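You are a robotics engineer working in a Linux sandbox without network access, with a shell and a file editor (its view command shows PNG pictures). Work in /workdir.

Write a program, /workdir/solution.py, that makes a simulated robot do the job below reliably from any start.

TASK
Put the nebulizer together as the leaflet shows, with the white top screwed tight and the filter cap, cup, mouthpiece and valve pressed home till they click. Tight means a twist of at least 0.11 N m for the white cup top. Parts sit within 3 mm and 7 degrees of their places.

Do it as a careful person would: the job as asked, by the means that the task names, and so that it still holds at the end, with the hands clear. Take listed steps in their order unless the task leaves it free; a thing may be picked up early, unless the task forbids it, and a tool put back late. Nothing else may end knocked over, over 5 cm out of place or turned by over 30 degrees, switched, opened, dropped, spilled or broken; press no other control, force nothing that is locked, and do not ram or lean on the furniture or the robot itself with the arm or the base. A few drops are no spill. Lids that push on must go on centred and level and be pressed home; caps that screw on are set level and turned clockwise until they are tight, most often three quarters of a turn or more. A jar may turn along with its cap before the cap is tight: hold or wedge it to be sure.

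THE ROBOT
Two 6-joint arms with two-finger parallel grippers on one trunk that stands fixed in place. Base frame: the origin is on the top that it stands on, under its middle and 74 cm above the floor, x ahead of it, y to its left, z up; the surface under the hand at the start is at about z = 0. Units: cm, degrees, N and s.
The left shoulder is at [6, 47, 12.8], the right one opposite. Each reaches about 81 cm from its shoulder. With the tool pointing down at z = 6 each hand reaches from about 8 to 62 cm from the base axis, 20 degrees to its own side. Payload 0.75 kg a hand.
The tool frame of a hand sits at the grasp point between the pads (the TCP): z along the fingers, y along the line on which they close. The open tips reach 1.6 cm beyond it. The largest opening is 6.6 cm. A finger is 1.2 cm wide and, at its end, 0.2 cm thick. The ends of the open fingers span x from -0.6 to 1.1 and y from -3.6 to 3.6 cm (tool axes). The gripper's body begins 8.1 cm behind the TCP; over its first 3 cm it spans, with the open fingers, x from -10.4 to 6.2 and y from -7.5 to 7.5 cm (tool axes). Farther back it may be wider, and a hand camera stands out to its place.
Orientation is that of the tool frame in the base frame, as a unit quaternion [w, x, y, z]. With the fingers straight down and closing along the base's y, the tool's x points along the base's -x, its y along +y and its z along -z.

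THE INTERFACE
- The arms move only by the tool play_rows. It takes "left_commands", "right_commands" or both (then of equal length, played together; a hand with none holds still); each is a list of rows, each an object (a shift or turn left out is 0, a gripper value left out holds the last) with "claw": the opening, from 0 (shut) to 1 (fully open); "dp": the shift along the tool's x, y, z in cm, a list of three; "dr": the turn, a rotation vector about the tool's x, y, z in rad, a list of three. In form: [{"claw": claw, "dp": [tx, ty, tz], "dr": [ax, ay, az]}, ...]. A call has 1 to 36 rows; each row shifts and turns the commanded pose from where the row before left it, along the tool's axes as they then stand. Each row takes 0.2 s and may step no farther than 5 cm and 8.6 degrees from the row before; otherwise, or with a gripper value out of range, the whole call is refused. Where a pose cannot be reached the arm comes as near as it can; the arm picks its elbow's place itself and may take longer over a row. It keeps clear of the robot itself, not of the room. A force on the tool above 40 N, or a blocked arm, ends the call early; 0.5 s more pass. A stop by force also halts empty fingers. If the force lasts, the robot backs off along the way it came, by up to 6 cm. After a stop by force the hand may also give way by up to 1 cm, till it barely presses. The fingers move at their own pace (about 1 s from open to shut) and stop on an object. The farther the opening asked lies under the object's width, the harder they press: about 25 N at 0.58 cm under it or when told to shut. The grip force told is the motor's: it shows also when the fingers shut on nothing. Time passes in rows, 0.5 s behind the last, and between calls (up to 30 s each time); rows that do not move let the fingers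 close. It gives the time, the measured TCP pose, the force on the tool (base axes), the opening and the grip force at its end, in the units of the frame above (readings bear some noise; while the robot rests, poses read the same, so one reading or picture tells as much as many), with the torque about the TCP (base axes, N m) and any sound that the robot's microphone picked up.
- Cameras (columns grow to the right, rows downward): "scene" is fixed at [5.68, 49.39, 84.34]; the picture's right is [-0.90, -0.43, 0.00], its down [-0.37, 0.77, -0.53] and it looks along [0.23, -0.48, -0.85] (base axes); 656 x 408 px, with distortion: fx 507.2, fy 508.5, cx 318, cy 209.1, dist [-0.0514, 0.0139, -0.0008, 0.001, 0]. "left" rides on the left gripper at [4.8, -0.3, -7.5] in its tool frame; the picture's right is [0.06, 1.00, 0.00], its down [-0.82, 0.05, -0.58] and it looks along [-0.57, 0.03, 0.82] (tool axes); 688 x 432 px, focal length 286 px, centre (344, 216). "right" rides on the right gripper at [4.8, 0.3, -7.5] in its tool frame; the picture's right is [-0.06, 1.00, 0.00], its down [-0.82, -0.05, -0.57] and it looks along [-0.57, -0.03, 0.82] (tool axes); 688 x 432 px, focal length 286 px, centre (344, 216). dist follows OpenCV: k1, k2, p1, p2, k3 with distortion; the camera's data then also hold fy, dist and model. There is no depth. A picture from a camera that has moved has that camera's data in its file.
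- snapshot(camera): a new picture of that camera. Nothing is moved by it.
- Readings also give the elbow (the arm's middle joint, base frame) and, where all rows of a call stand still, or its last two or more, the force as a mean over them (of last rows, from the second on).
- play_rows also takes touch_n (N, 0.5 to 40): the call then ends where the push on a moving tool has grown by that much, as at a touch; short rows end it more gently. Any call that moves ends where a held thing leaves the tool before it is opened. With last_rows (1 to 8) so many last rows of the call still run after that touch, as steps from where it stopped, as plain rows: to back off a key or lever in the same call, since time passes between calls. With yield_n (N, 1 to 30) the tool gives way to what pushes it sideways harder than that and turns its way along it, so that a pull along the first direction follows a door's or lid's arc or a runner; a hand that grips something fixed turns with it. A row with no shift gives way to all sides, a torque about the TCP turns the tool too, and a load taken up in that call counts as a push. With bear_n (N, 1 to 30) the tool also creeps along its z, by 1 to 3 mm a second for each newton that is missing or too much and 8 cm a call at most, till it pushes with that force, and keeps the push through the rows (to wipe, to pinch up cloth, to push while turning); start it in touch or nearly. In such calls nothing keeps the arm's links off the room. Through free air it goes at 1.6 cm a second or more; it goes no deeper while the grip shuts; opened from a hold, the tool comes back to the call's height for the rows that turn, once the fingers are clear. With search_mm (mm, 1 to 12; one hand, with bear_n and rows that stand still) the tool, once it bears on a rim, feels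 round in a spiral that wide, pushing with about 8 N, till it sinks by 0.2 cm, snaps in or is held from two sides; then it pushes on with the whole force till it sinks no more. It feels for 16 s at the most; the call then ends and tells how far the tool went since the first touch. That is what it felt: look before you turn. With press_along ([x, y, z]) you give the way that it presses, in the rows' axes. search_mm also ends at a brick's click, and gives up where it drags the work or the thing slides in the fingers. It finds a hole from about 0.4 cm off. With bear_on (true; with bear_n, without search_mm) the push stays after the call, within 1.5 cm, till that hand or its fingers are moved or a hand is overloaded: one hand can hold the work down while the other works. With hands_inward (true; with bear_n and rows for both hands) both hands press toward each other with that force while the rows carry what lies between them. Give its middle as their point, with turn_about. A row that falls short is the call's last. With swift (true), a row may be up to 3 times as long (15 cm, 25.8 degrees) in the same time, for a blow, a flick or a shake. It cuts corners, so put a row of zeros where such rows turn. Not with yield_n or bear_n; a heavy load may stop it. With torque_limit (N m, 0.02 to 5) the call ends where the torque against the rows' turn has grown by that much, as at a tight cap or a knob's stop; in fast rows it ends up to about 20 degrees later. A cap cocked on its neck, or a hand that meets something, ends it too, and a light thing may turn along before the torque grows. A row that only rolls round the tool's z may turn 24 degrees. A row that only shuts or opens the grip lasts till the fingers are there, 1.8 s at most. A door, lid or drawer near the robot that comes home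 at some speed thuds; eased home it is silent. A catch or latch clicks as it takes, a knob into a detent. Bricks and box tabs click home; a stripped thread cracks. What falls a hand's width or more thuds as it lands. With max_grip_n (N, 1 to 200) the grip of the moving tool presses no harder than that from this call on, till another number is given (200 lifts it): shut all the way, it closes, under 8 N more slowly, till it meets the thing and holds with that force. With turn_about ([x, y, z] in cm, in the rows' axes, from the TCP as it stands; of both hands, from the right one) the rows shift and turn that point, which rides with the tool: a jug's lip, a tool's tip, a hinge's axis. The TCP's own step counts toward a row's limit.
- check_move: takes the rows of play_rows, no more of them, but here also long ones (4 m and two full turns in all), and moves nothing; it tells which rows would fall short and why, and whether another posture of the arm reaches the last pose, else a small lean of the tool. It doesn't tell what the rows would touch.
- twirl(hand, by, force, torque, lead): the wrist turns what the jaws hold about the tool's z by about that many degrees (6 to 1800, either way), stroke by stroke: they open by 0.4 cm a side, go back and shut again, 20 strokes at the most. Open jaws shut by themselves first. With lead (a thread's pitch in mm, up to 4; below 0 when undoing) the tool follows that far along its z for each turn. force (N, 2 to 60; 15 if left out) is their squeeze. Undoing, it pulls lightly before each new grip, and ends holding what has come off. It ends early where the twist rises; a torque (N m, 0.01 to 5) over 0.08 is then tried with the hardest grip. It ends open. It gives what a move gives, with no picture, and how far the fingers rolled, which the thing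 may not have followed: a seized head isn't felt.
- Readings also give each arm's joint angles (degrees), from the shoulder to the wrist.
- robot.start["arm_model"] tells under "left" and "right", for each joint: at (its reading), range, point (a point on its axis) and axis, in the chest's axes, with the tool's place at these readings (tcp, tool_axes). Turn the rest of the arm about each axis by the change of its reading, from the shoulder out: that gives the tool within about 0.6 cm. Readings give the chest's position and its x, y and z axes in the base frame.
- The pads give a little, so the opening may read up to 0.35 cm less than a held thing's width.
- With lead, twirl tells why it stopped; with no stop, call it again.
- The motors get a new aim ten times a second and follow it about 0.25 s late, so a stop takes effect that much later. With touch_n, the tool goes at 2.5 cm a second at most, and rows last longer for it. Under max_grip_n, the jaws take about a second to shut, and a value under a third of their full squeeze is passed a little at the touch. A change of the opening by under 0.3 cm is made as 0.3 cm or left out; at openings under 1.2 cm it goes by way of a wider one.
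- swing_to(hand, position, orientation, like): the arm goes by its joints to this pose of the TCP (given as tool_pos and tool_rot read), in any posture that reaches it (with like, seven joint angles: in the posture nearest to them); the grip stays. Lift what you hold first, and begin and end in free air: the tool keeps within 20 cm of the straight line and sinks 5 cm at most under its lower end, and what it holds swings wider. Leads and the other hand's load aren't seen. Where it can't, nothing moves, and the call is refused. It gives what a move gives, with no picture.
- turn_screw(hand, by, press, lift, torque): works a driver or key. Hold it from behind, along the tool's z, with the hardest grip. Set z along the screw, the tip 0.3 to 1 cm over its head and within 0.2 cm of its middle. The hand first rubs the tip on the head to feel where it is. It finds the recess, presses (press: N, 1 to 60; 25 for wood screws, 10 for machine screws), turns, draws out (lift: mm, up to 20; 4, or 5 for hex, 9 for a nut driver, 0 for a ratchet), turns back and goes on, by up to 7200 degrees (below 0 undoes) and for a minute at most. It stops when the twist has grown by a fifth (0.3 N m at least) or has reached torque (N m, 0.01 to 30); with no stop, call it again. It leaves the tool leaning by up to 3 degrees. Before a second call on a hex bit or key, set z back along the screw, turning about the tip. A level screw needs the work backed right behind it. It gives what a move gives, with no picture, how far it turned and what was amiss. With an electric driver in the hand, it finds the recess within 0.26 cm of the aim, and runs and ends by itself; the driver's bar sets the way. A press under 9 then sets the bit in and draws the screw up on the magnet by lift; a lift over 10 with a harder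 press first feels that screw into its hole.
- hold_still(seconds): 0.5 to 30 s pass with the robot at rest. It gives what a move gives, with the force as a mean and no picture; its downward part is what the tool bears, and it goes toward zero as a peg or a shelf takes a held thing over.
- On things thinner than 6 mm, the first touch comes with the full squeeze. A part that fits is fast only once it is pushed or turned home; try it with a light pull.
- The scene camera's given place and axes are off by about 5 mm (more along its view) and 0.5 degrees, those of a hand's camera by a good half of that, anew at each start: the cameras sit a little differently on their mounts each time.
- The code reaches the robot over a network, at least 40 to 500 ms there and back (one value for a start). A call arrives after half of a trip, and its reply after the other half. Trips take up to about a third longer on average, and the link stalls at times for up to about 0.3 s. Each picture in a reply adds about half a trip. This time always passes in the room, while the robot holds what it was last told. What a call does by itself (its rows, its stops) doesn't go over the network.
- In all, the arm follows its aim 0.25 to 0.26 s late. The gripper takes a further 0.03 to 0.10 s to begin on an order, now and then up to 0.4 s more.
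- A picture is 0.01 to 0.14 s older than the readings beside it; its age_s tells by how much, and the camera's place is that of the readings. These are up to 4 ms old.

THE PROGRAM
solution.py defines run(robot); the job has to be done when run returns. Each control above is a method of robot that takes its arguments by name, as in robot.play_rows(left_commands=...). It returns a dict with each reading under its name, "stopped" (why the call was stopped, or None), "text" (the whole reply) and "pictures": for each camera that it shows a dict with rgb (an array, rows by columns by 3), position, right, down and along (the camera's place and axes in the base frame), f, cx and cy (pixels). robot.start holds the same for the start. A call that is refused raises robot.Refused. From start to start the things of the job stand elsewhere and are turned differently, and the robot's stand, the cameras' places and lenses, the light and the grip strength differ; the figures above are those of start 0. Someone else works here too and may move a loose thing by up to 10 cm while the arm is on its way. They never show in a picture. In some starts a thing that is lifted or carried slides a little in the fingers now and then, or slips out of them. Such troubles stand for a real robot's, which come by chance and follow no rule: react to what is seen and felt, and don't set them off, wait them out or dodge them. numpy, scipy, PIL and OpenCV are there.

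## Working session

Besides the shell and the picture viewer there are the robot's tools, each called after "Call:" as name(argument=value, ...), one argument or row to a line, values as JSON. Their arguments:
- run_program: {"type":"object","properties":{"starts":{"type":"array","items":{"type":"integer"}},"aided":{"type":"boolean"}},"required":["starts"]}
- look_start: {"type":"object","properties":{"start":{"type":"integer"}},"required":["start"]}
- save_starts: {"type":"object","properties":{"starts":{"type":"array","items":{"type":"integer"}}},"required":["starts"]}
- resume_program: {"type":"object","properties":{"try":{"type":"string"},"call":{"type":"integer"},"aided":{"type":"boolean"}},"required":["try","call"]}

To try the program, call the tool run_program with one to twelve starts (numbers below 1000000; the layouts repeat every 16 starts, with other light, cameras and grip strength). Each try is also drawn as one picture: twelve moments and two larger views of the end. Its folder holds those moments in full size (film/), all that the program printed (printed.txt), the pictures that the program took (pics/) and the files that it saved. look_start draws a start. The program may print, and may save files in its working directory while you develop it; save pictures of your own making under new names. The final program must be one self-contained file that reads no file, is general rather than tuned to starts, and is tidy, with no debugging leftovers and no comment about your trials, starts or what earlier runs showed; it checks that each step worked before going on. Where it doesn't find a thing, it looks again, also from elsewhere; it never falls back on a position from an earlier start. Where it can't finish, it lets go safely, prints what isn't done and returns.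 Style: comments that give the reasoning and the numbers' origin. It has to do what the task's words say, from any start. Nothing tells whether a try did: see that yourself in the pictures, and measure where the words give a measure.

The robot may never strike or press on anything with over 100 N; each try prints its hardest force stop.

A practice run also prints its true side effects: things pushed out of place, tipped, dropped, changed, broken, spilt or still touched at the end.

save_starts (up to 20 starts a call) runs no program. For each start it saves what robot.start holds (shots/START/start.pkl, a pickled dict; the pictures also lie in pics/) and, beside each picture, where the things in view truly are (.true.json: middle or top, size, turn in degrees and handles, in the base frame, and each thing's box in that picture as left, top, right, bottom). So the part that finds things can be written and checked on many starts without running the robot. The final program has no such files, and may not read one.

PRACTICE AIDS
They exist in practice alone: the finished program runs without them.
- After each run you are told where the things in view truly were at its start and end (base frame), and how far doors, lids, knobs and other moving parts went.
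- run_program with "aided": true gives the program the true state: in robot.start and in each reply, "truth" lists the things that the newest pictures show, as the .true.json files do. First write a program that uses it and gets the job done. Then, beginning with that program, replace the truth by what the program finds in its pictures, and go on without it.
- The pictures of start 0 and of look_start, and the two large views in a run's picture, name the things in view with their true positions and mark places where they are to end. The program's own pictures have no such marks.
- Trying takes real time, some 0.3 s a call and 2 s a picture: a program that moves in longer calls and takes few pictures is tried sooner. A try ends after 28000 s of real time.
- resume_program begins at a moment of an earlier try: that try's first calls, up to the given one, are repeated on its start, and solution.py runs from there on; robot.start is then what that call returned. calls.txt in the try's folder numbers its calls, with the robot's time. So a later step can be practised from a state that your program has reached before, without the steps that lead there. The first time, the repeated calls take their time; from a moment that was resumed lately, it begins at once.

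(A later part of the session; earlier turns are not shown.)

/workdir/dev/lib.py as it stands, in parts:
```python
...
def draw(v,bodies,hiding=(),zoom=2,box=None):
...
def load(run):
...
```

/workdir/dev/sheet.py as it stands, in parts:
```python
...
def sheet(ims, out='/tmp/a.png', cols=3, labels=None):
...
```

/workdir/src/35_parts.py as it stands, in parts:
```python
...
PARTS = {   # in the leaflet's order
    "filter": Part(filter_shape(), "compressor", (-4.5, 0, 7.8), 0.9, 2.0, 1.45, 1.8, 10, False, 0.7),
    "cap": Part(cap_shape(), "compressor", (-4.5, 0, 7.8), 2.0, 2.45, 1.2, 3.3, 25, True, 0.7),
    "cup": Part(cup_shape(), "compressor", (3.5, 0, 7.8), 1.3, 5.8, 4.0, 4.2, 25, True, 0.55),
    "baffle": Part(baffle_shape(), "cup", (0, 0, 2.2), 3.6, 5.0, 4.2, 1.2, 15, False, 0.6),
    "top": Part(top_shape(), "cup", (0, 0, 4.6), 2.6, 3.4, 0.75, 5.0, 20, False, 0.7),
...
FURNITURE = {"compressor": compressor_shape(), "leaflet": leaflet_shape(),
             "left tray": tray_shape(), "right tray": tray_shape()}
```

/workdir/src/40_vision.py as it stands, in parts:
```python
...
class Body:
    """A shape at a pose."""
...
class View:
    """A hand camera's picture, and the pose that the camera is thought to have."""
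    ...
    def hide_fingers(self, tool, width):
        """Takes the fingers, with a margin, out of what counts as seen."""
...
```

Call:
run_program(
  starts=[3,11],
  aided=true,
)

```text
start 3: the program ran to its end; ended at 263 s after 161 calls; force stops 1, the hardest at 40 N; side effects: nb baffle is still touched; picture: runs/006_start3/film.png
truly, at the start (base frame, cm): nebulizer compressor middle [34.4, 2.5, 4.6], turned -73.0 degrees; air filter middle [31.0, 30.8, 1.4], turned -107.0 degrees; green baffle middle [28.8, -14.0, 2.9], turned -90.0 degrees; blue filter cap middle [28.9, 24.1, 1.6], turned -107.0 degrees; nebulizer cup middle [36.6, 25.4, 3.3], turned -107.0 degrees; white cup top middle [36.3, -14.3, 2.1], turned -90.0 degrees; clear mouthpiece middle [35.4, -22.0, 2.7], turned -90.0 degrees; orange valve middle [28.2, -21.5, 1.3], turned -90.0 degrees; gray peg tray middle [32.9, -18.0, 1.0], turned -90.0 degrees; small gray tray middle [33.3, 26.4, 0.6], turned -107.0 degrees; nebulizer leaflet middle [58.4, 9.2, 13.3], turned -94.0 degrees
truly, at the end (base frame, cm): nebulizer compressor middle [34.3, 2.6, 4.6], turned -73.0 degrees; green baffle middle [35.0, -0.1, 15.0], turned -111.0 degrees; blue filter cap middle [33.0, 7.0, 9.0], turned -178.0 degrees; nebulizer cup middle [35.3, -0.7, 10.7], turned -165.0 degrees; white cup top middle [36.3, -14.3, 2.1], turned -90.0 degrees; clear mouthpiece middle [35.4, -22.0, 2.7], turned -90.0 degrees; orange valve middle [28.2, -21.5, 1.3], turned -90.0 degrees; blue pajama top middle [33.7, 56.9, 3.0], its own corners (two of the hem, then the upper outer ends) [[36.2, 57.9, 1.2], [33.9, 58.7, 0.1], [27.5, 65.5, 0.1], [36.7, 47.0, 1.6]], the middle of its top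 edge [28.6, 54.9, 0.2], 22% lying open; gray peg tray middle [32.9, -18.0, 1.0], turned -90.0 degrees; nebulizer leaflet middle [58.4, 9.2, 13.3], turned -94.0 degrees; small gray tray middle [33.3, 26.4, 0.6], turned -107.0 degrees
 miss [ 0.08 -0.08 -0.1  -0.36  0.07  0.26]
[144]    look right right=0.97/1 compr=0.70/1 baffl=0.83/1 top=1.00/1 mouth=0.97/0 cap=0.69/1
[145]    miss [ 0.   -0.1   0.03  0.14 -0.05 -0.01]
[146]    look right right=1.00/1 compr=0.71/1 baffl=0.82/0 top=1.00/0
[147]    miss [ 0.07 -0.05 -0.   -0.08  0.03 -0.04]
[148]    look right right=1.00/0 compr=0.69/1 baffl=0.82/0 top=1.00/0
[148]    EST baffle [ 29.   -13.67   0.35] yaw -0.1 tilt 0.0 rel [ 14.42 -10.04   0.36] ('TRUE', {'centre': [28.8, -14.0, 2.9], 'yaw': -90.0, 'tilt': 0, 'foot_top_z': [0.4, 5.4]})
[149]    shut 1.16 13.4
[151]    look right right=1.00/1 compr=0.99/0 top=0.99/0 mouth=0.82/0 cap=0.89/1 cup=0.24/8
[151]    track 0.81 [-0.03 -0.03  0.    0.39 -0.51 -0.18] w 1.16 14.0
[153]    look right compr=0.83/3 left =0.98/0 cup=0.22/7
[153]    track 0.87 [-0.03  0.01  0.03 -0.17 -0.61  0.02] w 1.16 13.8
[155]    look right compr=0.76/1 left =0.85/0 cap=0.72/0 cup=0.25/5
[155]    track 0.92 [ 0.   -0.01  0.01  0.09  0.   -0.01] w 1.16 14.1
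[155]    EST cup [35.01  0.49  5.99] yaw 16.5 tilt 2.9 rel [ 2.59 -0.18  5.99] ('TRUE', {'centre': [35.3, -0.7, 10.7], 'yaw': -165.0, 'tilt': 0, 'foot_top_z': [7.8, 13.6]})
[157]    look right compr=0.73/1 left =1.00/0 cap=0.62/0 cup=0.29/4
[157]    track 0.65 [-0.32 -0.13  0.02  1.36 -3.61 -0.2 ] w 1.19 14.9
[157]    miss [ 0.64 -0.34  0.04  1.95 -3.65 -0.84]
[159]    look right compr=0.78/0 left =0.97/0 cap=0.69/0 cup=0.29/5
[159]    track 0.84 [-0.32 -0.04  0.03  0.4  -4.24 -0.07] w 1.18 14.6
[159]    miss [ 0.18 -0.31  0.67  3.75 -3.53 -0.23]
[161]    look right compr=0.85/0 cup=0.28/4
[161]    track 0.76 [-0.26  0.01 -0.01 -0.1  -3.08 -0.03] w 1.21 15.6
[161]    miss [ 0.07 -0.13 -0.13  2.38 -1.29 -0.33]
Traceback (most recent call last):
  File "solution.py", line 1297, in run
    try: main(Rec(robot))
         ~~~~^^^^^^^^^^^^
  File "solution.py", line 1259, in run
    job.fit(name)
    ~~~~~~~^^^^^^
  File "solution.py", line 1247, in fit
    self.place(arm, name, seat)
    ~~~~~~~~~~^^^^^^^^^^^^^^^^^
  File "solution.py", line 1182, in place
    arm.move(above(height), pace=0.25, free=False)
    ~~~~~~~~^^^^^^^^^^^^^^^^^^^^^^^^^^^^^^^^^^^^^^
  File "solution.py", line 718, in move
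    if self.follow(self.line(self.tool, pose, pace), free):
                   ~~~~~~~~~^^^^^^^^^^^^^^^^^^^^^^^
  File "solution.py", line 714, in line
    raise Trouble(f"the {self.side} arm cannot reach far enough")
<run_path>.Trouble: the right arm cannot reach far enough

start 11: the program ran to its end; ended at 352 s after 223 calls; force stops 3, the hardest at 40 N; side effects: none; picture: runs/006_start11/film.png
truly, at the start (base frame, cm): nebulizer compressor middle [27.5, 3.4, 4.6], turned -18.0 degrees; air filter middle [23.4, 32.2, 1.4], turned -101.0 degrees; green baffle middle [22.0, -18.3, 2.9], turned -82.0 degrees; blue filter cap middle [22.1, 25.3, 1.6], turned -101.0 degrees; nebulizer cup middle [29.6, 27.4, 3.3], turned -101.0 degrees; white cup top middle [29.5, -17.5, 2.1], turned -82.0 degrees; clear mouthpiece middle [29.6, -25.3, 2.7], turned -82.0 degrees; orange valve middle [22.4, -25.8, 1.3], turned -82.0 degrees; gray peg tray middle [26.5, -21.7, 1.0], turned -82.0 degrees; nebulizer leaflet middle [53.2, -3.7, 13.3], turned -89.0 degrees; small gray tray middle [26.2, 28.1, 0.6], turned -101.0 degrees
truly, at the end (base frame, cm): nebulizer compressor middle [25.7, 4.2, 4.6], turned -17.0 degrees; green baffle middle [29.1, 3.3, 12.3], turned -77.0 degrees; blue filter cap middle [21.4, 5.5, 9.0], turned 178.0 degrees; nebulizer cup middle [29.1, 3.2, 10.7], turned -105.0 degrees; white cup top middle [40.4, -1.8, 1.7], turned -108.0 degrees; clear mouthpiece middle [29.7, -25.3, 2.7], turned -82.0 degrees; orange valve middle [22.4, -25.8, 1.3], turned -82.0 degrees; nebulizer leaflet middle [53.2, -3.7, 13.3], turned -89.0 degrees; gray peg tray middle [26.5, -21.7, 1.0], turned -82.0 degrees; small gray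 tray middle [26.2, 28.1, 0.6], turned -101.0 degrees
]
[202]    look right compr=0.19/1 left =0.98/0 cap=0.04/0 cup=0.13/0
[202]    track 0.87 [ 0.01  0.01 -0.02 -0.43  0.12  0.07] w 4.84 17.9
[202]    miss [ 0.38 -0.16  0.5   0.49  0.08 -0.48]
[204]    look right compr=0.20/3 left =0.97/0 cap=0.07/0 cup=0.20/0
[204]    track 0.39 [-0.17  0.01 -0.03 -0.17 -0.63  0.02] w 4.79 18.8
[204]    miss [ 0.39 -0.09  0.59  0.63 -0.53 -0.38]
[205]    in 2.25 [ 0.41 -0.04  1.29  1.54 -0.91 -0.34] [9.4, 6.2, 22.6]
[206]    look right compr=0.20/1 left =0.95/0 cap=0.05/0 cup=0.11/0
[207]    in 1.5 [ 0.41 -0.04  2.03  2.35 -1.39 -0.  ] [9.7, 6.9, 27.0]
[208]    look right compr=0.26/2 left =0.98/0 cap=0.04/0 cup=0.08/0
[209]    in 0.75 [ 0.31 -0.08  2.76  2.67 -1.46 -0.09] [-1.0, -17.1, 17.0]
[210]    look right compr=0.24/1 left =0.97/0 cap=0.04/0 cup=0.11/0
[211]    in 0.0 [ 0.34  0.01  3.5   3.46 -1.67 -0.04] [0.1, -14.9, 23.7]
[212]    look right compr=0.19/2 left =0.96/0 cap=0.06/0 cup=0.08/0
     # 213 play_rows ['stopped in row 5 (right hand): the force on the tool passed its limit at 40 N (the readings are from after the stop); the commanded pose is now the measured one']
[213]    push [ 0.38 -0.04  3.52  3.52 -1.75 -0.19] [7.2, -2.02, 35.86]
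[215]    look right compr=0.23/1 left =0.96/0 cap=0.06/0 cup=0.16/0
[215]    track 0.44 [-0.15 -0.01 -0.05 -0.53  0.02  0.1 ] w 4.79 18.5
     # 216 play_rows ['heard: thud']
[217]    look right compr=0.36/1 left =0.98/0 cap=0.03/0 cup=0.10/0 top=0.13/3
[219]    look right compr=0.42/3 left =0.99/0 cap=0.02/0 cup=0.23/0 top=0.17/4
[219]    EST top [31.18  3.1  14.39] yaw -28.1 tilt 4.4 rel [ 3.88  0.27 14.38] ('TRUE', {'centre': [40.4, -1.8, 1.7], 'yaw': -108.0, 'tilt': 0, 'foot_top_z': [0.0, 3.4]})
[219] screw left 0
[223]    look left right=1.00/0 compr=0.60/7 mouth=0.91/1 left =1.00/0 top=0.14/12
Traceback (most recent call last):
  File "solution.py", line 1297, in run
    try: main(Rec(robot))
         ~~~~^^^^^^^^^^^^
  File "solution.py", line 1259, in run
    job.fit(name)
    ~~~~~~~^^^^^^
  File "solution.py", line 1250, in fit
    self.screw()
    ~~~~~~~~~~^^
  File "solution.py", line 1217, in screw
    self.pick(arm, "top", hand_at((0, 0, part.pinch), base + 60 - heading(self.things["top"].pose[:, 0]), pitch))
    ~~~~~~~~~^^^^^^^^^^^^^^^^^^^^^^^^^^^^^^^^^^^^^^^^^^^^^^^^^^^^^^^^^^^^^^^^^^^^^^^^^^^^^^^^^^^^^^^^^^^^^^^^^^^^
  File "solution.py", line 1151, in pick
    raise Trouble(f"the {name} is not where it was")
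<run_path>.Trouble: the top is not where it was
```

```bash
cd /workdir && sed -n 1,175p runs/006_start3/printed.txt | cut -c1-190
```

```text
[3]    look right 
[3]    search right tray 1.0 [ 34. -17.   0.]
[3]    search compressor 0.7 [34.4  3.4  0. ]
[3]    search leaflet 0.84 [59.2 10.   0. ]
[5]    look right right=1.00/5 compr=0.66/1
[7]    look right right=1.00/2 compr=0.80/0
[7]    search baffle 0.93 [ 29.01 -13.52   0.3 ]
[7]    search top 1.0 [ 36.51 -13.82   0.3 ]
[7]    search mouthpiece 0.9 [ 37.11 -21.47   0.3 ]
[7]    search valve 0.11 [ 40.41 -24.62   0.3 ]
[9]    look right right=1.00/0 compr=0.66/1 baffl=0.97/0 top=0.99/0 mouth=0.91/0
[9]    search valve 0.94 [ 28.26 -21.02   0.3 ]
[12]    look left right=0.85/1 compr=0.78/1 baffl=1.00/0 top=0.99/0 mouth=0.87/0
[12]    search left tray 0.97 [33.2 26.6  0. ]
[14]    look left left =1.00/1
[14]    search filter 0.49 [37.11 26.81  0.3 ]
[14]    search cap 0.63 [28.86 24.26  0.3 ]
[14]    search cup 0.86 [36.81 25.61  0.3 ]
[16]    look left left =1.00/0 cup=0.77/0
[16]    search filter 0.96 [30.96 31.01  0.3 ]
[16]    search cap 1.0 [29.01 24.41  0.3 ]
[16]    EST right tray [ 33.03 -17.59  -0.01] yaw 0.3 tilt 0.0 rel [19.13 -7.4  -0.  ] ('TRUE', {'centre': [32.9, -18.0, 1.0], 'yaw': -90.0, 'tilt': 0, 'foot_top_z': [0.0, 2.0]})
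[16]    EST compressor [34.46  2.88 -0.  ] yaw -72.8 tilt 0.0 rel [0. 0. 0.] ('TRUE', {'centre': [34.4, 2.5, 4.6], 'yaw': -73.0, 'tilt': 0, 'foot_top_z': [0.0, 9.1]})
[16]    EST leaflet [58.7   9.79 -0.  ] yaw -93.7 tilt 0.0 rel [ 0.54 25.2   0.  ] ('TRUE', {'centre': [58.4, 9.2, 13.3], 'yaw': -94.0, 'tilt': 0, 'foot_top_z': [0.0, 26.5]})
[16]    EST baffle [ 29.   -13.59   0.35] yaw -0.1 tilt 0.0 rel [ 14.12 -10.07   0.36] ('TRUE', {'centre': [28.8, -14.0, 2.9], 'yaw': -90.0, 'tilt': 0, 'foot_top_z': [0.4, 5.4]})
[16]    EST top [ 36.51 -13.86   0.35] yaw 0.0 tilt 0.0 rel [16.6  -2.98  0.35] ('TRUE', {'centre': [36.3, -14.3, 2.1], 'yaw': -90.0, 'tilt': 0, 'foot_top_z': [0.4, 3.8]})
[16]    EST mouthpiece [ 37.03 -21.57   0.36] yaw -89.7 tilt 0.0 rel [24.11 -4.75  0.36] ('TRUE', {'centre': [35.4, -22.0, 2.7], 'yaw': -90.0, 'tilt': 0, 'foot_top_z': [0.4, 4.9]})
[16]    EST valve [ 28.32 -21.11   0.35] yaw -0.0 tilt 0.0 rel [ 21.1  -12.94   0.35] ('TRUE', {'centre': [28.2, -21.5, 1.3], 'yaw': -90.0, 'tilt': 0, 'foot_top_z': [0.4, 2.3]})
[16]    EST left tray [33.39 26.7  -0.  ] yaw 73.3 tilt 0.0 rel [-23.08   6.     0.  ] ('TRUE', {'centre': [33.3, 26.4, 0.6], 'yaw': -107.0, 'tilt': 0, 'foot_top_z': [0.0, 1.1]})
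[16]    EST cup [36.7  25.69  0.44] yaw -0.1 tilt 0.0 rel [-21.14   8.87   0.44] ('TRUE', {'centre': [36.6, 25.4, 3.3], 'yaw': -107.0, 'tilt': 0, 'foot_top_z': [0.4, 6.2]})
[16]    EST filter [31.03 31.07  0.37] yaw 0.0 tilt 0.0 rel [-27.95   5.04   0.38] ('TRUE', {'centre': [31.0, 30.8, 1.4], 'yaw': -107.0, 'tilt': 0, 'foot_top_z': [0.4, 2.4]})
[16]    EST cap [29.03 24.36  0.39] yaw 0.0 tilt 0.0 rel [-22.13   1.14   0.39] ('TRUE', {'centre': [28.9, 24.1, 1.6], 'yaw': -107.0, 'tilt': 0, 'foot_top_z': [0.4, 2.9]})
[16] == fit filter
[16]    plan 0.48 left 0
[19]    look left left =0.99/1 cup=0.75/1 filte=0.97/0 cap=0.98/0
[20]    miss [-0.03 -0.1   0.04 -0.27  0.04 -0.13]
[21]    look left left =0.99/1 cup=0.73/0 filte=0.99/0 cap=1.00/0
[22]    miss [ 0.01  0.05  0.13  0.12 -0.02  0.34]
[23]    look left left =0.97/0 cup=0.72/0 filte=0.98/0 cap=0.98/0
[24]    miss [-0.07 -0.06  0.08 -0.33 -0.02 -0.21]
[25]    look left left =0.95/1 cup=0.72/0 filte=0.98/0 cap=1.00/0
[25]    EST filter [31.04 31.07  0.38] yaw 0.0 tilt 0.0 rel [-27.93   5.06   0.39] ('TRUE', {'centre': [31.0, 30.8, 1.4], 'yaw': -107.0, 'tilt': 0, 'foot_top_z': [0.4, 2.4]})
[26]    shut 1.29 6.7
[28]    look left left =0.99/1 cup=0.74/0 cap=0.97/0
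[28]    track 0.19 [-0.03  0.   -0.02  0.07  0.71 -0.01] w 1.23 7.5
[30]    look left right=0.98/0 compr=0.83/2
[30]    track 0.16 [-0.03 -0.   -0.01  0.01 -0.24  0.  ] w 1.23 7.9
[32]    look left right=0.97/1 compr=0.85/1 top=1.00/0 mouth=0.82/0
[32]    track 0.16 [-0.03 -0.   -0.01  0.01 -0.24  0.  ] w 1.23 8.1
[32]    EST compressor [34.5   2.85 -0.  ] yaw -72.8 tilt 0.0 rel [0. 0. 0.] ('TRUE', {'centre': [34.4, 2.5, 4.6], 'yaw': -73.0, 'tilt': 0, 'foot_top_z': [0.0, 9.1]})
[34]    look left right=1.00/0 compr=0.80/0 top=1.00/0 mouth=0.93/0
[34]    track 0.16 [-0.03 -0.   -0.01  0.01 -0.27  0.  ] w 1.23 7.8
[34]    miss [ 0.08 -0.06  0.32 -0.31 -0.05 -0.1 ]
[36]    look left right=0.94/0 compr=0.84/0 top=1.00/0 mouth=0.88/0
[36]    track 0.19 [-0.02  0.   -0.01 -0.01 -0.22 -0.  ] w 1.23 8.1
[36]    miss [ 0.12  0.12  0.22 -0.05 -0.47 -0.05]
[38]    look left right=1.00/0 compr=0.85/0 top=1.00/0 mouth=0.87/0
[38]    track 0.16 [-0.03 -0.   -0.01  0.01 -0.27  0.  ] w 1.23 8.5
[38]    miss [-0.03 -0.04  0.02  0.19  0.1  -0.04]
[39]    in 0.55 [-0.    0.02  0.07  0.01  0.03 -0.05] [2.3, -2.2, 4.2]
[40]    look left right=1.00/0 compr=0.88/0 top=1.00/0 mouth=0.87/0
[41]    in 0.0 [-0.05  0.03  0.06  0.01  0.04 -0.03] [2.1, -3.9, 4.8]
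[42]    look left right=0.95/0 compr=0.82/0 top=1.00/0 mouth=0.79/0
[43]    push [-0.04  0.04 -0.12 -0.26  0.24 -0.01] [-1.44, 2.13, 7.21]
[44]    push [-0.03  0.05 -0.17 -0.2   0.33 -0.01] [0.35, 0.4, 12.46]
[46]    look left right=1.00/0 compr=0.83/0 top=1.00/0 mouth=0.78/0
[46]    track 0.22 [-0.02  0.   -0.01  0.01 -0.23 -0.  ] w 1.23 7.6
[48]    look left right=0.98/0 compr=0.80/0 top=1.00/0 mouth=0.84/0 filte=0.62/0
[50]    look left right=0.98/0 compr=0.82/0 top=1.00/0 mouth=0.86/0 filte=0.57/3
[50]    EST filter [33.09  7.2   7.63] yaw -42.8 tilt 0.4 rel [-4.55 -0.06  7.63] ('TRUE', {'centre': [33.0, 6.9, 8.8], 'yaw': -152.0, 'tilt': 0, 'foot_top_z': [7.8, 9.8]})
[50] == fit cap
[50]    plan 0.5 left 0
[53]    look left left =1.00/4 cup=0.77/0 cap=0.92/0
[54]    miss [-0.04 -0.08  0.19 -0.57 -0.24  0.09]
[55]    look left left =1.00/4 cup=0.71/0 cap=0.92/0
[56]    miss [-0.03 -0.08  0.03 -0.31 -0.06  0.12]
[57]    look left left =1.00/3 cup=0.70/0 cap=0.96/0
[58]    miss [-0.01 -0.07 -0.02 -0.18  0.02  0.22]
[59]    look left left =0.99/2 cup=0.64/0 cap=0.91/0
[59]    EST cap [29.04 24.42  0.38] yaw 0.0 tilt 0.0 rel [-22.22   1.17   0.38] ('TRUE', {'centre': [28.9, 24.1, 1.6], 'yaw': -107.0, 'tilt': 0, 'foot_top_z': [0.4, 2.9]})
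[60]    shut 3.12 21.9
[62]    look left left =0.99/0 cup=0.73/0
[62]    track 0.84 [ 0.03  0.01  0.02 -0.2  -0.04 -0.01] w 3.12 21.8
[64]    look left right=0.98/0 compr=0.83/0 top=0.98/0 mouth=0.88/0 filte=0.76/0
[64]    track 0.75 [-0.    0.    0.03  0.11 -0.53  0.  ] w 3.12 22.0
[66]    look left right=1.00/1 compr=0.85/1 baffl=0.99/0 top=0.98/0 mouth=0.84/0 valve=0.98/0 filte=0.97/0
[66]    track 0.8 [-0.02 -0.01  0.02 -0.03 -0.55 -0.  ] w 3.12 22.4
[66]    EST compressor [34.48  2.87 -0.  ] yaw -72.8 tilt 0.0 rel [0. 0. 0.] ('TRUE', {'centre': [34.4, 2.5, 4.6], 'yaw': -73.0, 'tilt': 0, 'foot_top_z': [0.0, 9.1]})
[68]    look left right=0.98/0 compr=0.85/0 top=0.97/0 mouth=0.92/0
[68]    track 0.74 [ 0.01  0.    0.01 -0.02 -0.08 -0.  ] w 3.12 22.1
[68]    miss [-0.2  -0.07  0.17 -0.22 -0.15 -0.16]
[70]    look left right=1.00/0 compr=0.85/0 top=0.98/0 mouth=0.90/0
[70]    track 0.76 [ 0.   -0.    0.    0.01  0.   -0.  ] w 3.12 22.1
[70]    miss [-0.05 -0.13  0.23 -0.54 -0.36 -0.14]
[72]    look left right=0.98/0 compr=0.88/0 top=1.00/0 mouth=0.86/0
[72]    track 0.77 [-0.01  0.    0.   -0.05 -0.28 -0.  ] w 3.12 22.4
[72]    miss [ 0.   -0.05  0.12 -0.45 -0.25 -0.18]
[73]    in 1.65 [ 0.11  0.02  0.18 -0.09  0.01 -0.04] [1.0, -1.8, 4.6]
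[74]    look left right=0.91/0 compr=0.89/0 top=0.99/0 mouth=0.84/0
[75]    in 0.82 [ 0.12  0.06  0.17 -0.1  -0.01  0.15] [2.1, -2.6, 5.5]
[76]    look left right=1.00/0 compr=0.89/0 top=1.00/0 mouth=0.85/0
[77]    in 0.0 [ 0.04  0.05  0.09 -0.09 -0.01  0.1 ] [0.4, -3.8, 5.9]
[78]    look left right=0.98/0 compr=0.90/0 top=1.00/0 mouth=0.84/0
[79]    push [ 0.05  0.05  0.07 -0.09  0.    0.09] [-4.21, 5.41, 8.12]
[80]    push [ 0.04  0.05  0.05 -0.19  0.07  0.09] [-0.64, 0.86, 13.85]
[81]    push [ 0.03  0.04  0.02 -0.19  0.07  0.1 ] [2.96, -3.66, 21.73]
     # 82 play_rows ['heard: snap']
[82]    push [-0.    0.08 -0.07 -0.05  0.25  0.1 ] [2.31, -2.46, 23.77]
[83]    push [ 0.02  0.1  -0.32 -0.05  0.25  0.04] [4.01, -4.76, 26.0]
[84]    push [ 0.    0.17 -1.1   0.7   0.7   0.14] [3.72, -5.27, 27.56]
[85]    push [ 0.    0.18 -1.1   0.7   0.7   0.14] [3.74, -5.59, 30.39]
     # 86 play_rows ['stopped in row 3 (left hand): the force on the tool passed its limit at 40 N (the readings are from after the stop); the commanded pose is now the measured one']
[86]    push [-0.03  0.14 -1.1   0.8   0.63  0.14] None
[88]    look left right=1.00/0 compr=0.85/0 top=1.00/0 mouth=0.94/0 filte=0.03/0
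[88]    track 0.13 [-0.01  0.   -0.01  0.01 -0.09  0.  ] w 3.11 21.6
[90]    look left right=1.00/0 compr=0.85/0 top=1.00/0 mouth=0.93/0 valve=0.81/0 filte=0.03/0 cap=0.66/16
[92]    look left right=1.00/0 compr=0.91/0 baffl=0.85/0 top=1.00/0 mouth=0.86/0 valve=0.88/0 filte=0.08/0 cap=0.74/13
[92]    EST cap [33.14  7.14  7.58] yaw -72.8 tilt 1.4 rel [-4.48 -0.03  7.57] ('TRUE', {'centre': [33.0, 6.8, 9.0], 'yaw': -178.0, 'tilt': 0, 'foot_top_z': [7.8, 10.3]})
[92] == fit cup
[94]    look left left =1.00/0 cup=0.75/0
[94]    spin 0.5372340425531915 72.09040014922584
[94]    EST cup [36.76 25.79  0.42] yaw 72.0 tilt 0.0 rel [-21.23   8.93   0.4 ] ('TRUE', {'centre': [36.6, 25.4, 3.3], 'yaw': -107.0, 'tilt': 0, 'foot_top_z': [0.4, 6.2]})
[96]    look left left =0.99/0 cup=0.84/0
[96]    spin 0.2815548780487805 72.59053553146991
[96]    EST cup [36.77 25.79  0.41] yaw 73.4 tilt 0.0 rel [-21.24   8.93   0.4 ] ('TRUE', {'centre': [36.6, 25.4, 3.3], 'yaw': -107.0, 'tilt': 0, 'foot_top_z': [0.4, 6.2]})
[96]    plan 0.82 left 10
[99]    look left left =1.00/0 cup=0.84/1
[100]    miss [-0.03 -0.09  0.04  0.03  0.01 -0.1 ]
[101]    look left left =1.00/1 cup=0.85/0
[102]    miss [-0.03 -0.14  0.02 -0.09 -0.01  0.05]
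[103]    look left left =1.00/1 cup=0.86/1
[104]    miss [-0.13 -0.05 -0.03 -0.09 -0.02  0.03]
[105]    look left left =1.00/0 cup=0.88/0
[105]    EST cup [36.76 25.8   0.42] yaw 73.5 tilt 0.0 rel [-21.24   8.93   0.41] ('TRUE', {'centre': [36.6, 25.4, 3.3], 'yaw': -107.0, 'tilt': 0, 'foot_top_z': [0.4, 6.2]})
[106]    shut 4.04 22.8
[108]    look left left =1.00/0
[108]    track 0.77 [ 0.02  0.02  0.02 -0.15 -0.1   0.05] w 4.04 22.0
[110]    look left right=0.97/0 compr=0.83/1 baffl=0.96/1
[110]    track 0.77 [ 0.02  0.   -0.   -0.05  0.15 -0.05] w 4.04 22.5
[112]    look left right=1.00/0 compr=0.84/0 mouth=0.99/0
[112]    track 0.76 [-0.02  0.    0.01 -0.05 -0.18 -0.05] w 4.03 22.6
[112]    EST compressor [34.49  2.87 -0.  ] yaw -72.9 tilt 0.1 rel [0. 0. 0.] ('TRUE', {'centre': [34.4, 2.5, 4.6], 'yaw': -73.0, 'tilt': 0, 'foot_top_z': [0.0, 9.1]})
[114]    look left right=0.97/0 compr=0.81/0 mouth=0.99/0
[114]    track 0.77 [ 0.02 -0.   -0.01  0.05  0.12 -0.01] w 4.03 22.4
[114]    miss [-0.16  0.   -0.01  0.22  0.53 -0.21]
[116]    look left right=0.98/0 compr=0.74/0 mouth=0.96/0
[116]    track 0.77 [-0.    0.01  0.   -0.08 -0.01  0.01] w 4.03 22.8
[116]    miss [ 0.1  -0.   -0.34  0.13 -0.19  0.1 ]
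[118]    look left right=0.98/0 compr=0.76/0 mouth=0.93/0
[118]    track 0.77 [ 0.    0.   -0.   -0.06  0.01  0.01] w 4.03 22.7
[118]    miss [-0.04 -0.04 -0.18 -0.05  0.1  -0.4 ]
[119]    in 0.95 [-0.03 -0.04  0.34 -0.26  0.08 -0.13] [2.9, -6.1, 0.5]
[120]    look left right=0.98/0 compr=0.76/0 mouth=0.97/0
[121]    in 0.0 [ 0.01  0.03  0.13 -0.17  0.04  0.18] [12.1, -17.7, 3.8]
[122]    look left right=0.99/0 compr=0.89/0 mouth=0.91/0
[123]    push [ 0.01  0.07  0.13 -0.09 -0.27 -0.04] [8.12, -12.25, 5.08]
[124]    push [-0.04  0.18  0.13 -0.04 -0.15  0.21] [4.57, -7.16, 5.91]
[125]    push [-0.04  0.19  0.1  -0.04 -0.15  0.21] [4.62, -7.17, 7.68]
[126]    push [-0.1   0.25  0.09  0.16  0.04  0.77] [-0.09, 1.02, 8.91]
[127]    push [-0.1   0.28  0.07  0.22  0.13  0.77] [-1.05, 2.59, 12.66]
[128]    push [-0.09  0.3   0.07  0.13  0.19  0.76] [1.35, -2.49, 19.44]
[129]    push [-0.23  0.54 -1.67  2.09  1.38  0.39] [3.85, -5.67, 17.69]
     # 130 play_rows ['heard: snap']
[130]    push [-0.25  0.55 -1.82  2.39  1.19  0.17] [1.54, -2.59, 18.19]
[131]    push [-0.25  0.56 -1.82  2.46  1.28  0.06] [8.85, -14.35, 30.75]
[132]    push [-0.24  0.56 -1.82  2.4   1.18  0.07] [7.72, -12.14, 32.57]
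[134]    look left right=0.59/0 compr=0.91/0 top=0.54/0 mouth=0.73/0
[134]    track 0.2 [-0.02  0.01  0.03 -0.04 -0.3   0.02] w 4.0 21.4
[136]    look left right=0.55/0 compr=0.88/1 top=0.65/0 mouth=0.81/0 cup=0.28/2
[138]    look left right=0.82/0 compr=0.90/1 top=0.82/0 mouth=0.95/0 cup=0.19/2
[138]    EST cup [35.03  0.47  5.99] yaw 16.5 tilt 2.9 rel [ 2.59 -0.18  5.99] ('TRUE', {'centre': [35.3, -0.7, 10.7], 'yaw': -165.0, 'tilt': 0, 'foot_top_z': [7.8, 13.6]})
[138] == fit baffle
[138]    plan 0.88 right 10
[142]    look right right=1.00/4 compr=0.71/0 baffl=0.91/1 top=1.00/1 mouth=0.83/0 cap=0.79/5 cup=0.17/8
[143]    miss [ 0.08 -0.08 -0.1  -0.36  0.07  0.26]
```

```bash
cd /workdir && grep -v "look\|search" runs/006_start11/printed.txt | sed -n 30,150p | cut -c1-170 | grep -v "track 0.[6-9]"
```

```text
[43]    in 0.0 [-0.03  0.    0.08 -0.29 -0.03  0.15] [1.7, -3.5, 10.9]
[45]    push [-0.02 -0.    0.05 -0.29 -0.19  0.15] [-0.83, 1.64, 8.65]
[46]    push [-0.02  0.07 -0.28  0.03 -0.15  0.13] [1.0, -3.84, 12.47]
[48]    track 0.39 [ 0.01  0.    0.01  0.   -0.51 -0.  ] w 1.28 8.8
[52]    EST filter [23.1   5.49  7.52] yaw -27.3 tilt 0.2 rel [-4.56  0.04  7.52] ('TRUE', {'centre': [23.2, 4.9, 8.8], 'yaw': -131.0, 'tilt': 0, 'foot_top_z': [7.8, 9.8]
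[52] == fit cap
[52]    plan 0.47 left 0
[56]    miss [ 0.05  0.06  0.11 -0.16 -0.17 -0.25]
[58]    miss [ 0.03 -0.01  0.11  0.01 -0.1  -0.06]
[60]    miss [ 0.01  0.   -0.01 -0.03 -0.06 -0.03]
[61]    EST cap [21.84 25.86  0.39] yaw 0.0 tilt 0.0 rel [-11.9   19.1    0.39] ('TRUE', {'centre': [22.1, 25.3, 1.6], 'yaw': -101.0, 'tilt': 0, 'foot_top_z': [0.4, 2.9]}
[62]    shut 3.14 23.2
[68]    EST compressor [27.45  4.07 -0.  ] yaw -17.5 tilt 0.0 rel [0. 0. 0.] ('TRUE', {'centre': [27.5, 3.4, 4.6], 'yaw': -18.0, 'tilt': 0, 'foot_top_z': [0.0, 9.1]})
[70]    miss [-0.09 -0.07  0.19 -0.52 -0.44 -0.03]
[72]    miss [-0.07  0.03  0.04 -0.32 -0.1  -0.06]
[74]    miss [-0.04  0.06 -0.05  0.04  0.06 -0.04]
[75]    in 1.65 [ 0.03  0.04 -0.02  0.1   0.08  0.03] [1.7, -2.5, 5.7]
[77]    in 0.82 [ 0.    0.06 -0.08  0.25  0.12 -0.05] [0.7, 0.9, 4.5]
[79]    in 0.0 [ 0.02  0.03  0.08 -0.06 -0.06 -0.07] [1.9, -2.9, 5.6]
[81]    push [ 0.02  0.03  0.05  0.02 -0.13 -0.07] [-0.8, 1.46, 10.04]
[82]    push [ 0.03 -0.01  0.   -0.05 -0.22 -0.08] [1.72, -3.82, 18.68]
[83]    push [ 0.03 -0.01 -0.    0.04 -0.29 -0.24] [0.47, -2.38, 20.75]
     # 84 play_rows ['heard: snap']
[84]    push [-0.04  0.1  -0.68  0.69 -0.37 -0.03] [0.51, -3.05, 20.41]
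[85]    push [-0.04  0.11 -0.78  0.85 -0.35 -0.13] [-2.22, 1.39, 21.1]
[86]    push [-0.05  0.18 -1.1   1.31 -0.13 -0.14] [0.66, -5.56, 26.21]
[87]    push [-0.05  0.18 -1.11  1.31 -0.13 -0.14] [0.03, -6.18, 31.35]
     # 88 play_rows ['stopped in row 5 (left hand): the force on the tool passed its limit at 40 N (the readings are from after the stop); the commanded pose is now the m
[88]    push [-0.06  0.18 -1.07  1.31 -0.13 -0.14] [1.28, -8.53, 37.02]
[90]    track 0.2 [-0.01 -0.   -0.   -0.01  0.47 -0.  ] w 3.11 23.0
[94]    EST cap [23.15  5.44  7.62] yaw -77.5 tilt 2.1 rel [-4.49 -0.02  7.61] ('TRUE', {'centre': [23.3, 4.8, 9.0], 'yaw': 177.0, 'tilt': 0, 'foot_top_z': [7.8, 10.3]})
[94] == fit cup
[96]    spin 0.5576470588235294 79.42651625891735
[96]    EST cup [29.39 28.04  0.4 ] yaw 79.0 tilt 0.0 rel [-5.32 23.41  0.4 ] ('TRUE', {'centre': [29.6, 27.4, 3.3], 'yaw': -101.0, 'tilt': 0, 'foot_top_z': [0.4, 6.2]})
[98]    spin 0.3587473572938689 78.88727997952624
[98]    EST cup [29.39 28.04  0.4 ] yaw 78.6 tilt 0.0 rel [-5.32 23.41  0.39] ('TRUE', {'centre': [29.6, 27.4, 3.3], 'yaw': -101.0, 'tilt': 0, 'foot_top_z': [0.4, 6.2]})
[98]    plan 0.52 left 0
[102]    miss [ 0.07 -0.01  0.05 -0.17  0.17  0.02]
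[104]    miss [ 0.1   0.02 -0.02  0.17  0.15  0.5 ]
[106]    miss [ 0.01  0.04 -0.02 -0.03 -0.12 -0.14]
[107]    EST cup [29.38 28.05  0.41] yaw 78.5 tilt 0.0 rel [-5.34 23.42  0.41] ('TRUE', {'centre': [29.6, 27.4, 3.3], 'yaw': -101.0, 'tilt': 0, 'foot_top_z': [0.4, 6.2]})
[108]    shut 4.01 23.4
[114]    EST compressor [27.44  4.1   0.  ] yaw -17.5 tilt 0.0 rel [0. 0. 0.] ('TRUE', {'centre': [27.5, 3.4, 4.6], 'yaw': -18.0, 'tilt': 0, 'foot_top_z': [0.0, 9.1]})
[116]    miss [-0.   -0.17 -0.69  0.83  0.27 -0.31]
[118]    miss [-0.07 -0.05 -0.22  0.46 -0.01 -0.24]
[120]    miss [ 0.04  0.01  0.01  0.05 -0.17 -0.02]
[121]    in 0.95 [ 0.05  0.   -0.   -0.23  0.    0.07] [8.6, -15.1, 3.8]
[123]    in 0.0 [ 0.1   0.06  0.18 -0.28 -0.21  0.11] [-0.2, 0.0, 2.5]
[125]    push [ 0.09  0.05  0.09  0.02 -0.4  -0.03] [-2.13, 3.8, 4.33]
[126]    push [ 0.08  0.05  0.04 -0.01 -0.51 -0.15] [-1.14, 0.65, 13.59]
     # 127 play_rows ['heard: snap']
[127]    push [ 0.03  0.02 -0.08  0.08 -0.65 -0.27] [2.03, -6.05, 18.88]
[128]    push [ 0.03  0.02 -0.1   0.19 -0.68 -0.38] [4.7, -11.7, 27.44]
[129]    push [-0.07  0.06 -0.78  0.73 -0.44 -1.36] [2.37, -8.65, 21.59]
[130]    push [-0.07  0.05 -0.82  1.01 -0.75 -1.25] [3.66, -11.82, 28.69]
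[131]    push [-0.08  0.04 -0.85  0.98 -0.86 -1.25] [-1.43, -3.91, 27.59]
[132]    push [-0.14  0.11 -1.79  2.27 -0.34 -1.27] [0.91, -9.57, 26.46]
     # 133 play_rows ['stopped in row 3 (left hand): the force on the tool passed its limit at 40 N (the readings are from after the stop); the commanded pose is now the 
[133]    push [-0.15  0.11 -1.76  2.16 -0.31 -1.27] None
[135]    track 0.18 [-0.05  0.01 -0.02 -0.16  0.35  0.01] w 4.0 22.9
[139]    EST cup [30.64  3.38  6.04] yaw 71.4 tilt 2.2 rel [3.27 0.23 6.03] ('TRUE', {'centre': [30.9, 2.4, 10.7], 'yaw': -106.0, 'tilt': 0, 'foot_top_z': [7.8, 13.6]})
[139] == fit baffle
[139]    plan 0.87 right 10
[144]    miss [ 0.11 -0.12  0.04 -0.13 -0.19  0.22]
[146]    miss [ 0.02  0.04 -0.    0.11  0.09  0.32]
[148]    miss [0.01 0.04 0.05 0.04 0.19 0.4 ]
[149]    EST baffle [ 22.05 -17.76   0.4 ] yaw 0.2 tilt 0.0 rel [  1.34 -22.49   0.4 ] ('TRUE', {'centre': [22.0, -18.3, 2.9], 'yaw': -82.0, 'tilt': 0, 'foot_top_z': [0.4
[150]    shut 1.14 14.5
[156]    EST cup [30.63  3.35  6.04] yaw 71.4 tilt 2.2 rel [3.27 0.23 6.03] ('TRUE', {'centre': [30.9, 2.4, 10.7], 'yaw': -106.0, 'tilt': 0, 'foot_top_z': [7.8, 13.6]})
[158]    track 0.55 [-0.23 -0.17  0.01  1.74 -2.42 -0.28] w 1.16 14.6
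[158]    miss [ 0.52 -0.1   0.04  1.02 -3.16 -0.34]
[160]    miss [-0.41  0.08 -0.22  0.96  0.17  0.32]
[162]    miss [-0.22  0.02  0.18  0.87  0.51  0.33]
[163]    in 3.25 [-0.15  0.24  0.56  1.02 -0.15  0.23] [-8.9, -17.4, -0.2]
[165]    in 2.6 [-0.08  0.37  0.41  1.19 -0.44  0.11] [6.3, 16.8, 16.9]
[167]    in 1.95 [-0.08  0.37  0.92  1.73 -0.66  0.4 ] [-2.6, -4.9, 9.5]
[169]    in 1.3 [ 0.27  0.02 -0.49 -0.34 -0.31 -0.32] [-5.7, -12.2, -2.8]
[171]    in 0.65 [ 0.01  0.07 -0.06 -0.47 -0.2  -0.01] [-10.1, -20.2, -5.5]
[173]    in 0.0 [ 0.03  0.01  0.28  0.18 -0.15  0.05] [9.3, 18.3, 10.9]
[175]    push [ 0.02 -0.05  0.23  0.43 -0.23  0.07] [1.79, 3.1, 5.41]
[176]    push [-0.03 -0.1   0.16  0.22 -0.1   0.08] [3.98, 8.48, 14.21]
[178]    track 0.03 [-0.   -0.    0.   -0.   -0.01  0.  ] w 1.27 16.1
[182]    EST baffle [30.68  3.    8.53] yaw 32.7 tilt 0.6 rel [ 3.43 -0.01  8.52] ('TRUE', {'centre': [30.8, 2.3, 12.3], 'yaw': -63.0, 'tilt': 0, 'foot_top_z': [9.8, 14.8
[182] == fit top
[182]    plan 0.91 right 10
[186]    miss [ 0.02  0.06  0.08  0.2  -0.38  0.54]
[188]    miss [ 0.01  0.17  0.07  0.38 -0.02 -0.01]
[190]    miss [ 0.03 -0.04  0.04 -0.04 -0.11 -0.06]
[191]    EST top [ 29.51 -16.94   0.37] yaw 0.0 tilt 0.0 rel [  8.32 -19.37   0.37] ('TRUE', {'centre': [29.5, -17.5, 2.1], 'yaw': -82.0, 'tilt': 0, 'foot_top_z': [0.4, 3
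[192]    shut 4.85 17.7
[198]    EST cup [30.76  3.19  6.28] yaw 70.9 tilt 2.3 rel [3.44 0.23 6.28] ('TRUE', {'centre': [30.8, 2.3, 10.7], 'yaw': -106.0, 'tilt': 0, 'foot_top_z': [7.8, 13.6]})
[200]    miss [ 1.05 -0.39 -0.16 -0.65 -0.76 -0.89]
[202]    miss [ 0.38 -0.16  0.5   0.49  0.08 -0.48]
[204]    track 0.39 [-0.17  0.01 -0.03 -0.17 -0.63  0.02] w 4.79 18.8
[204]    miss [ 0.39 -0.09  0.59  0.63 -0.53 -0.38]
[205]    in 2.25 [ 0.41 -0.04  1.29  1.54 -0.91 -0.34] [9.4, 6.2, 22.6]
[207]    in 1.5 [ 0.41 -0.04  2.03  2.35 -1.39 -0.  ] [9.7, 6.9, 27.0]
[209]    in 0.75 [ 0.31 -0.08  2.76  2.67 -1.46 -0.09] [-1.0, -17.1, 17.0]
[211]    in 0.0 [ 0.34  0.01  3.5   3.46 -1.67 -0.04] [0.1, -14.9, 23.7]
```

```bash
cd /workdir && cat > dev/show.py <<'E'
"""show.py RUN idx... : overlay of believed poses"""
from lib import *
run=sys.argv[1]; L=load(run); K=pickle.load(open(f'/workdir/runs/{run}/kept.pkl','rb'))
SH={**FURNITURE,**{n:p.shape for n,p in PARTS.items()}}
full='-f' in sys.argv; ids=[int(a) for a in sys.argv[2:] if a[0]!='-']; ims=[]
for i in ids:
    k=K[i]; v=View(L[i][2]['pictures'][k['side']],k['pose']); v.hide_fingers(k['tool'],k['width'])
    B=[Body(SH[n],p) for n,p in k['things'].items()]
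    if k['load']: B.append(Body(SH[k['load'][0]],k['tool']@k['load'][1]))
    if '-n' in sys.argv: B=[]
    ims.append(draw(v,B,zoom=1) if full else draw(v,B,zoom=1.5,box=(184,0,504,300)))
sheet(ims,cols=(2 if len(ids)<=4 else 3) if full else min(4,len(ids)),labels=ids)
E
python3 dev/show.py 006_start3 25 28 38 50 72 118 122 134
```

```text
[ WARN:0@0.454] global loadsave.cpp:275 findDecoder imread_('/workdir/runs/006_start3/pics/003_right.png'): can't open/read file: check file path/integrity
[ WARN:0@0.454] global loadsave.cpp:275 findDecoder imread_('/workdir/runs/006_start3/pics/005_right.png'): can't open/read file: check file path/integrity
[ WARN:0@0.480] global loadsave.cpp:275 findDecoder imread_('/workdir/runs/006_start3/pics/012_left.png'): can't open/read file: check file path/integrity
[ WARN:0@0.480] global loadsave.cpp:275 findDecoder imread_('/workdir/runs/006_start3/pics/014_left.png'): can't open/read file: check file path/integrity
[ WARN:0@0.505] global loadsave.cpp:275 findDecoder imread_('/workdir/runs/006_start3/pics/021_left.png'): can't open/read file: check file path/integrity
[ WARN:0@0.505] global loadsave.cpp:275 findDecoder imread_('/workdir/runs/006_start3/pics/023_left.png'): can't open/read file: check file path/integrity
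[ WARN:0@0.505] global loadsave.cpp:275 findDecoder imread_('/workdir/runs/006_start3/pics/025_left.png'): can't open/read file: check file path/integrity
[ WARN:0@0.518] global loadsave.cpp:275 findDecoder imread_('/workdir/runs/006_start3/pics/030_left.png'): can't open/read file: check file path/integrity
[ WARN:0@0.518] global loadsave.cpp:275 findDecoder imread_('/workdir/runs/006_start3/pics/032_left.png'): can't open/read file: check file path/integrity
[ WARN:0@0.518] global loadsave.cpp:275 findDecoder imread_('/workdir/runs/006_start3/pics/034_left.png'): can't open/read file: check file path/integrity
[ WARN:0@0.518] global loadsave.cpp:275 findDecoder imread_('/workdir/runs/006_start3/pics/036_left.png'): can't open/read file: check file path/integrity
[ WARN:0@0.518] global loadsave.cpp:275 findDecoder imread_('/workdir/runs/006_start3/pics/038_left.png'): can't open/read file: check file path/integrity
[ WARN:0@0.545] global loadsave.cpp:275 findDecoder imread_('/workdir/runs/006_start3/pics/046_left.png'): can't open/read file: check file path/integrity
[ WARN:0@0.545] global loadsave.cpp:275 findDecoder imread_('/workdir/runs/006_start3/pics/048_left.png'): can't open/read file: check file path/integrity
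[ WARN:0@0.545] global loadsave.cpp:275 findDecoder imread_('/workdir/runs/006_start3/pics/050_left.png'): can't open/read file: check file path/integrity
[ WARN:0@0.545] global loadsave.cpp:275 findDecoder imread_('/workdir/runs/006_start3/pics/053_left.png'): can't open/read file: check file path/integrity
[ WARN:0@0.545] global loadsave.cpp:275 findDecoder imread_('/workdir/runs/006_start3/pics/055_left.png'): can't open/read file: check file path/integrity
[ WARN:0@0.545] global loadsave.cpp:275 findDecoder imread_('/workdir/runs/006_start3/pics/057_left.png'): can't open/read file: check file path/integrity
[ WARN:0@0.558] global loadsave.cpp:275 findDecoder imread_('/workdir/runs/006_start3/pics/062_left.png'): can't open/read file: check file path/integrity
[ WARN:0@0.571] global loadsave.cpp:275 findDecoder imread_('/workdir/runs/006_start3/pics/066_left.png'): can't open/read file: check file path/integrity
[ WARN:0@0.596] global loadsave.cpp:275 findDecoder imread_('/workdir/runs/006_start3/pics/072_left.png'): can't open/read file: check file path/integrity
[ WARN:0@0.596] global loadsave.cpp:275 findDecoder imread_('/workdir/runs/006_start3/pics/074_left.png'): can't open/read file: check file path/integrity
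[ WARN:0@0.596] global loadsave.cpp:275 findDecoder imread_('/workdir/runs/006_start3/pics/076_left.png'): can't open/read file: check file path/integrity
[ WARN:0@0.596] global loadsave.cpp:275 findDecoder imread_('/workdir/runs/006_start3/pics/078_left.png'): can't open/read file: check file path/integrity
[ WARN:0@0.622] global loadsave.cpp:275 findDecoder imread_('/workdir/runs/006_start3/pics/092_left.png'): can't open/read file: check file path/integrity
[ WARN:0@0.622] global loadsave.cpp:275 findDecoder imread_('/workdir/runs/006_start3/pics/094_left.png'): can't open/read file: check file path/integrity
[ WARN:0@0.622] global loadsave.cpp:275 findDecoder imread_('/workdir/runs/006_start3/pics/096_left.png'): can't open/read file: check file path/integrity
[ WARN:0@0.622] global loadsave.cpp:275 findDecoder imread_('/workdir/runs/006_start3/pics/099_left.png'): can't open/read file: check file path/integrity
[ WARN:0@0.622] global loadsave.cpp:275 findDecoder imread_('/workdir/runs/006_start3/pics/101_left.png'): can't open/read file: check file path/integrity
[ WARN:0@0.622] global loadsave.cpp:275 findDecoder imread_('/workdir/runs/006_start3/pics/103_left.png'): can't open/read file: check file path/integrity
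[ WARN:0@0.622] global loadsave.cpp:275 findDecoder imread_('/workdir/runs/006_start3/pics/105_left.png'): can't open/read file: check file path/integrity
[ WARN:0@0.622] global loadsave.cpp:275 findDecoder imread_('/workdir/runs/006_start3/pics/108_left.png'): can't open/read file: check file path/integrity
[ WARN:0@0.660] global loadsave.cpp:275 findDecoder imread_('/workdir/runs/006_start3/pics/116_left.png'): can't open/read file: check file path/integrity
[ WARN:0@0.661] global loadsave.cpp:275 findDecoder imread_('/workdir/runs/006_start3/pics/118_left.png'): can't open/read file: check file path/integrity
[ WARN:0@0.661] global loadsave.cpp:275 findDecoder imread_('/workdir/runs/006_start3/pics/120_left.png'): can't open/read file: check file path/integrity
[ WARN:0@0.661] global loadsave.cpp:275 findDecoder imread_('/workdir/runs/006_start3/pics/122_left.png'): can't open/read file: check file path/integrity
[ WARN:0@0.661] global loadsave.cpp:275 findDecoder imread_('/workdir/runs/006_start3/pics/134_left.png'): can't open/read file: check file path/integrity
[ WARN:0@0.661] global loadsave.cpp:275 findDecoder imread_('/workdir/runs/006_start3/pics/136_left.png'): can't open/read file: check file path/integrity
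[ WARN:0@0.661] global loadsave.cpp:275 findDecoder imread_('/workdir/runs/006_start3/pics/138_left.png'): can't open/read file: check file path/integrity
[ WARN:0@0.661] global loadsave.cpp:275 findDecoder imread_('/workdir/runs/006_start3/pics/142_right.png'): can't open/read file: check file path/integrity
[ WARN:0@0.661] global loadsave.cpp:275 findDecoder imread_('/workdir/runs/006_start3/pics/144_right.png'): can't open/read file: check file path/integrity
[ WARN:0@0.661] global loadsave.cpp:275 findDecoder imread_('/workdir/runs/006_start3/pics/146_right.png'): can't open/read file: check file path/integrity
[ WARN:0@0.661] global loadsave.cpp:275 findDecoder imread_('/workdir/runs/006_start3/pics/148_right.png'): can't open/read file: check file path/integrity
[ WARN:0@0.661] global loadsave.cpp:275 findDecoder imread_('/workdir/runs/006_start3/pics/151_right.png'): can't open/read file: check file path/integrity
[ WARN:0@0.661] global loadsave.cpp:275 findDecoder imread_('/workdir/runs/006_start3/pics/153_right.png'): can't open/read file: check file path/integrity
[ WARN:0@0.661] global loadsave.cpp:275 findDecoder imread_('/workdir/runs/006_start3/pics/155_right.png'): can't open/read file: check file path/integrity
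[ WARN:0@0.661] global loadsave.cpp:275 findDecoder imread_('/workdir/runs/006_start3/pics/157_right.png'): can't open/read file: check file path/integrity
[ WARN:0@0.661] global loadsave.cpp:275 findDecoder imread_('/workdir/runs/006_start3/pics/159_right.png'): can't open/read file: check file path/integrity
[ WARN:0@0.661] global loadsave.cpp:275 findDecoder imread_('/workdir/runs/006_start3/pics/161_right.png'): can't open/read file: check file path/integrity
Traceback (most recent call last):
  File "/workdir/dev/show.py", line 7, in <module>
    k=K[i]; v=View(L[i][2]['pictures'][k['side']],k['pose']); v.hide_fingers(k['tool'],k['width'])
              ~~~~^^^^^^^^^^^^^^^^^^^^^^^^^^^^^^^^^^^^^^^^^^
  File "/workdir/src/40_vision.py", line 25, in __init__
    self.rgb = picture["rgb"]
               ~~~~~~~^^^^^^^
KeyError: 'rgb'
```

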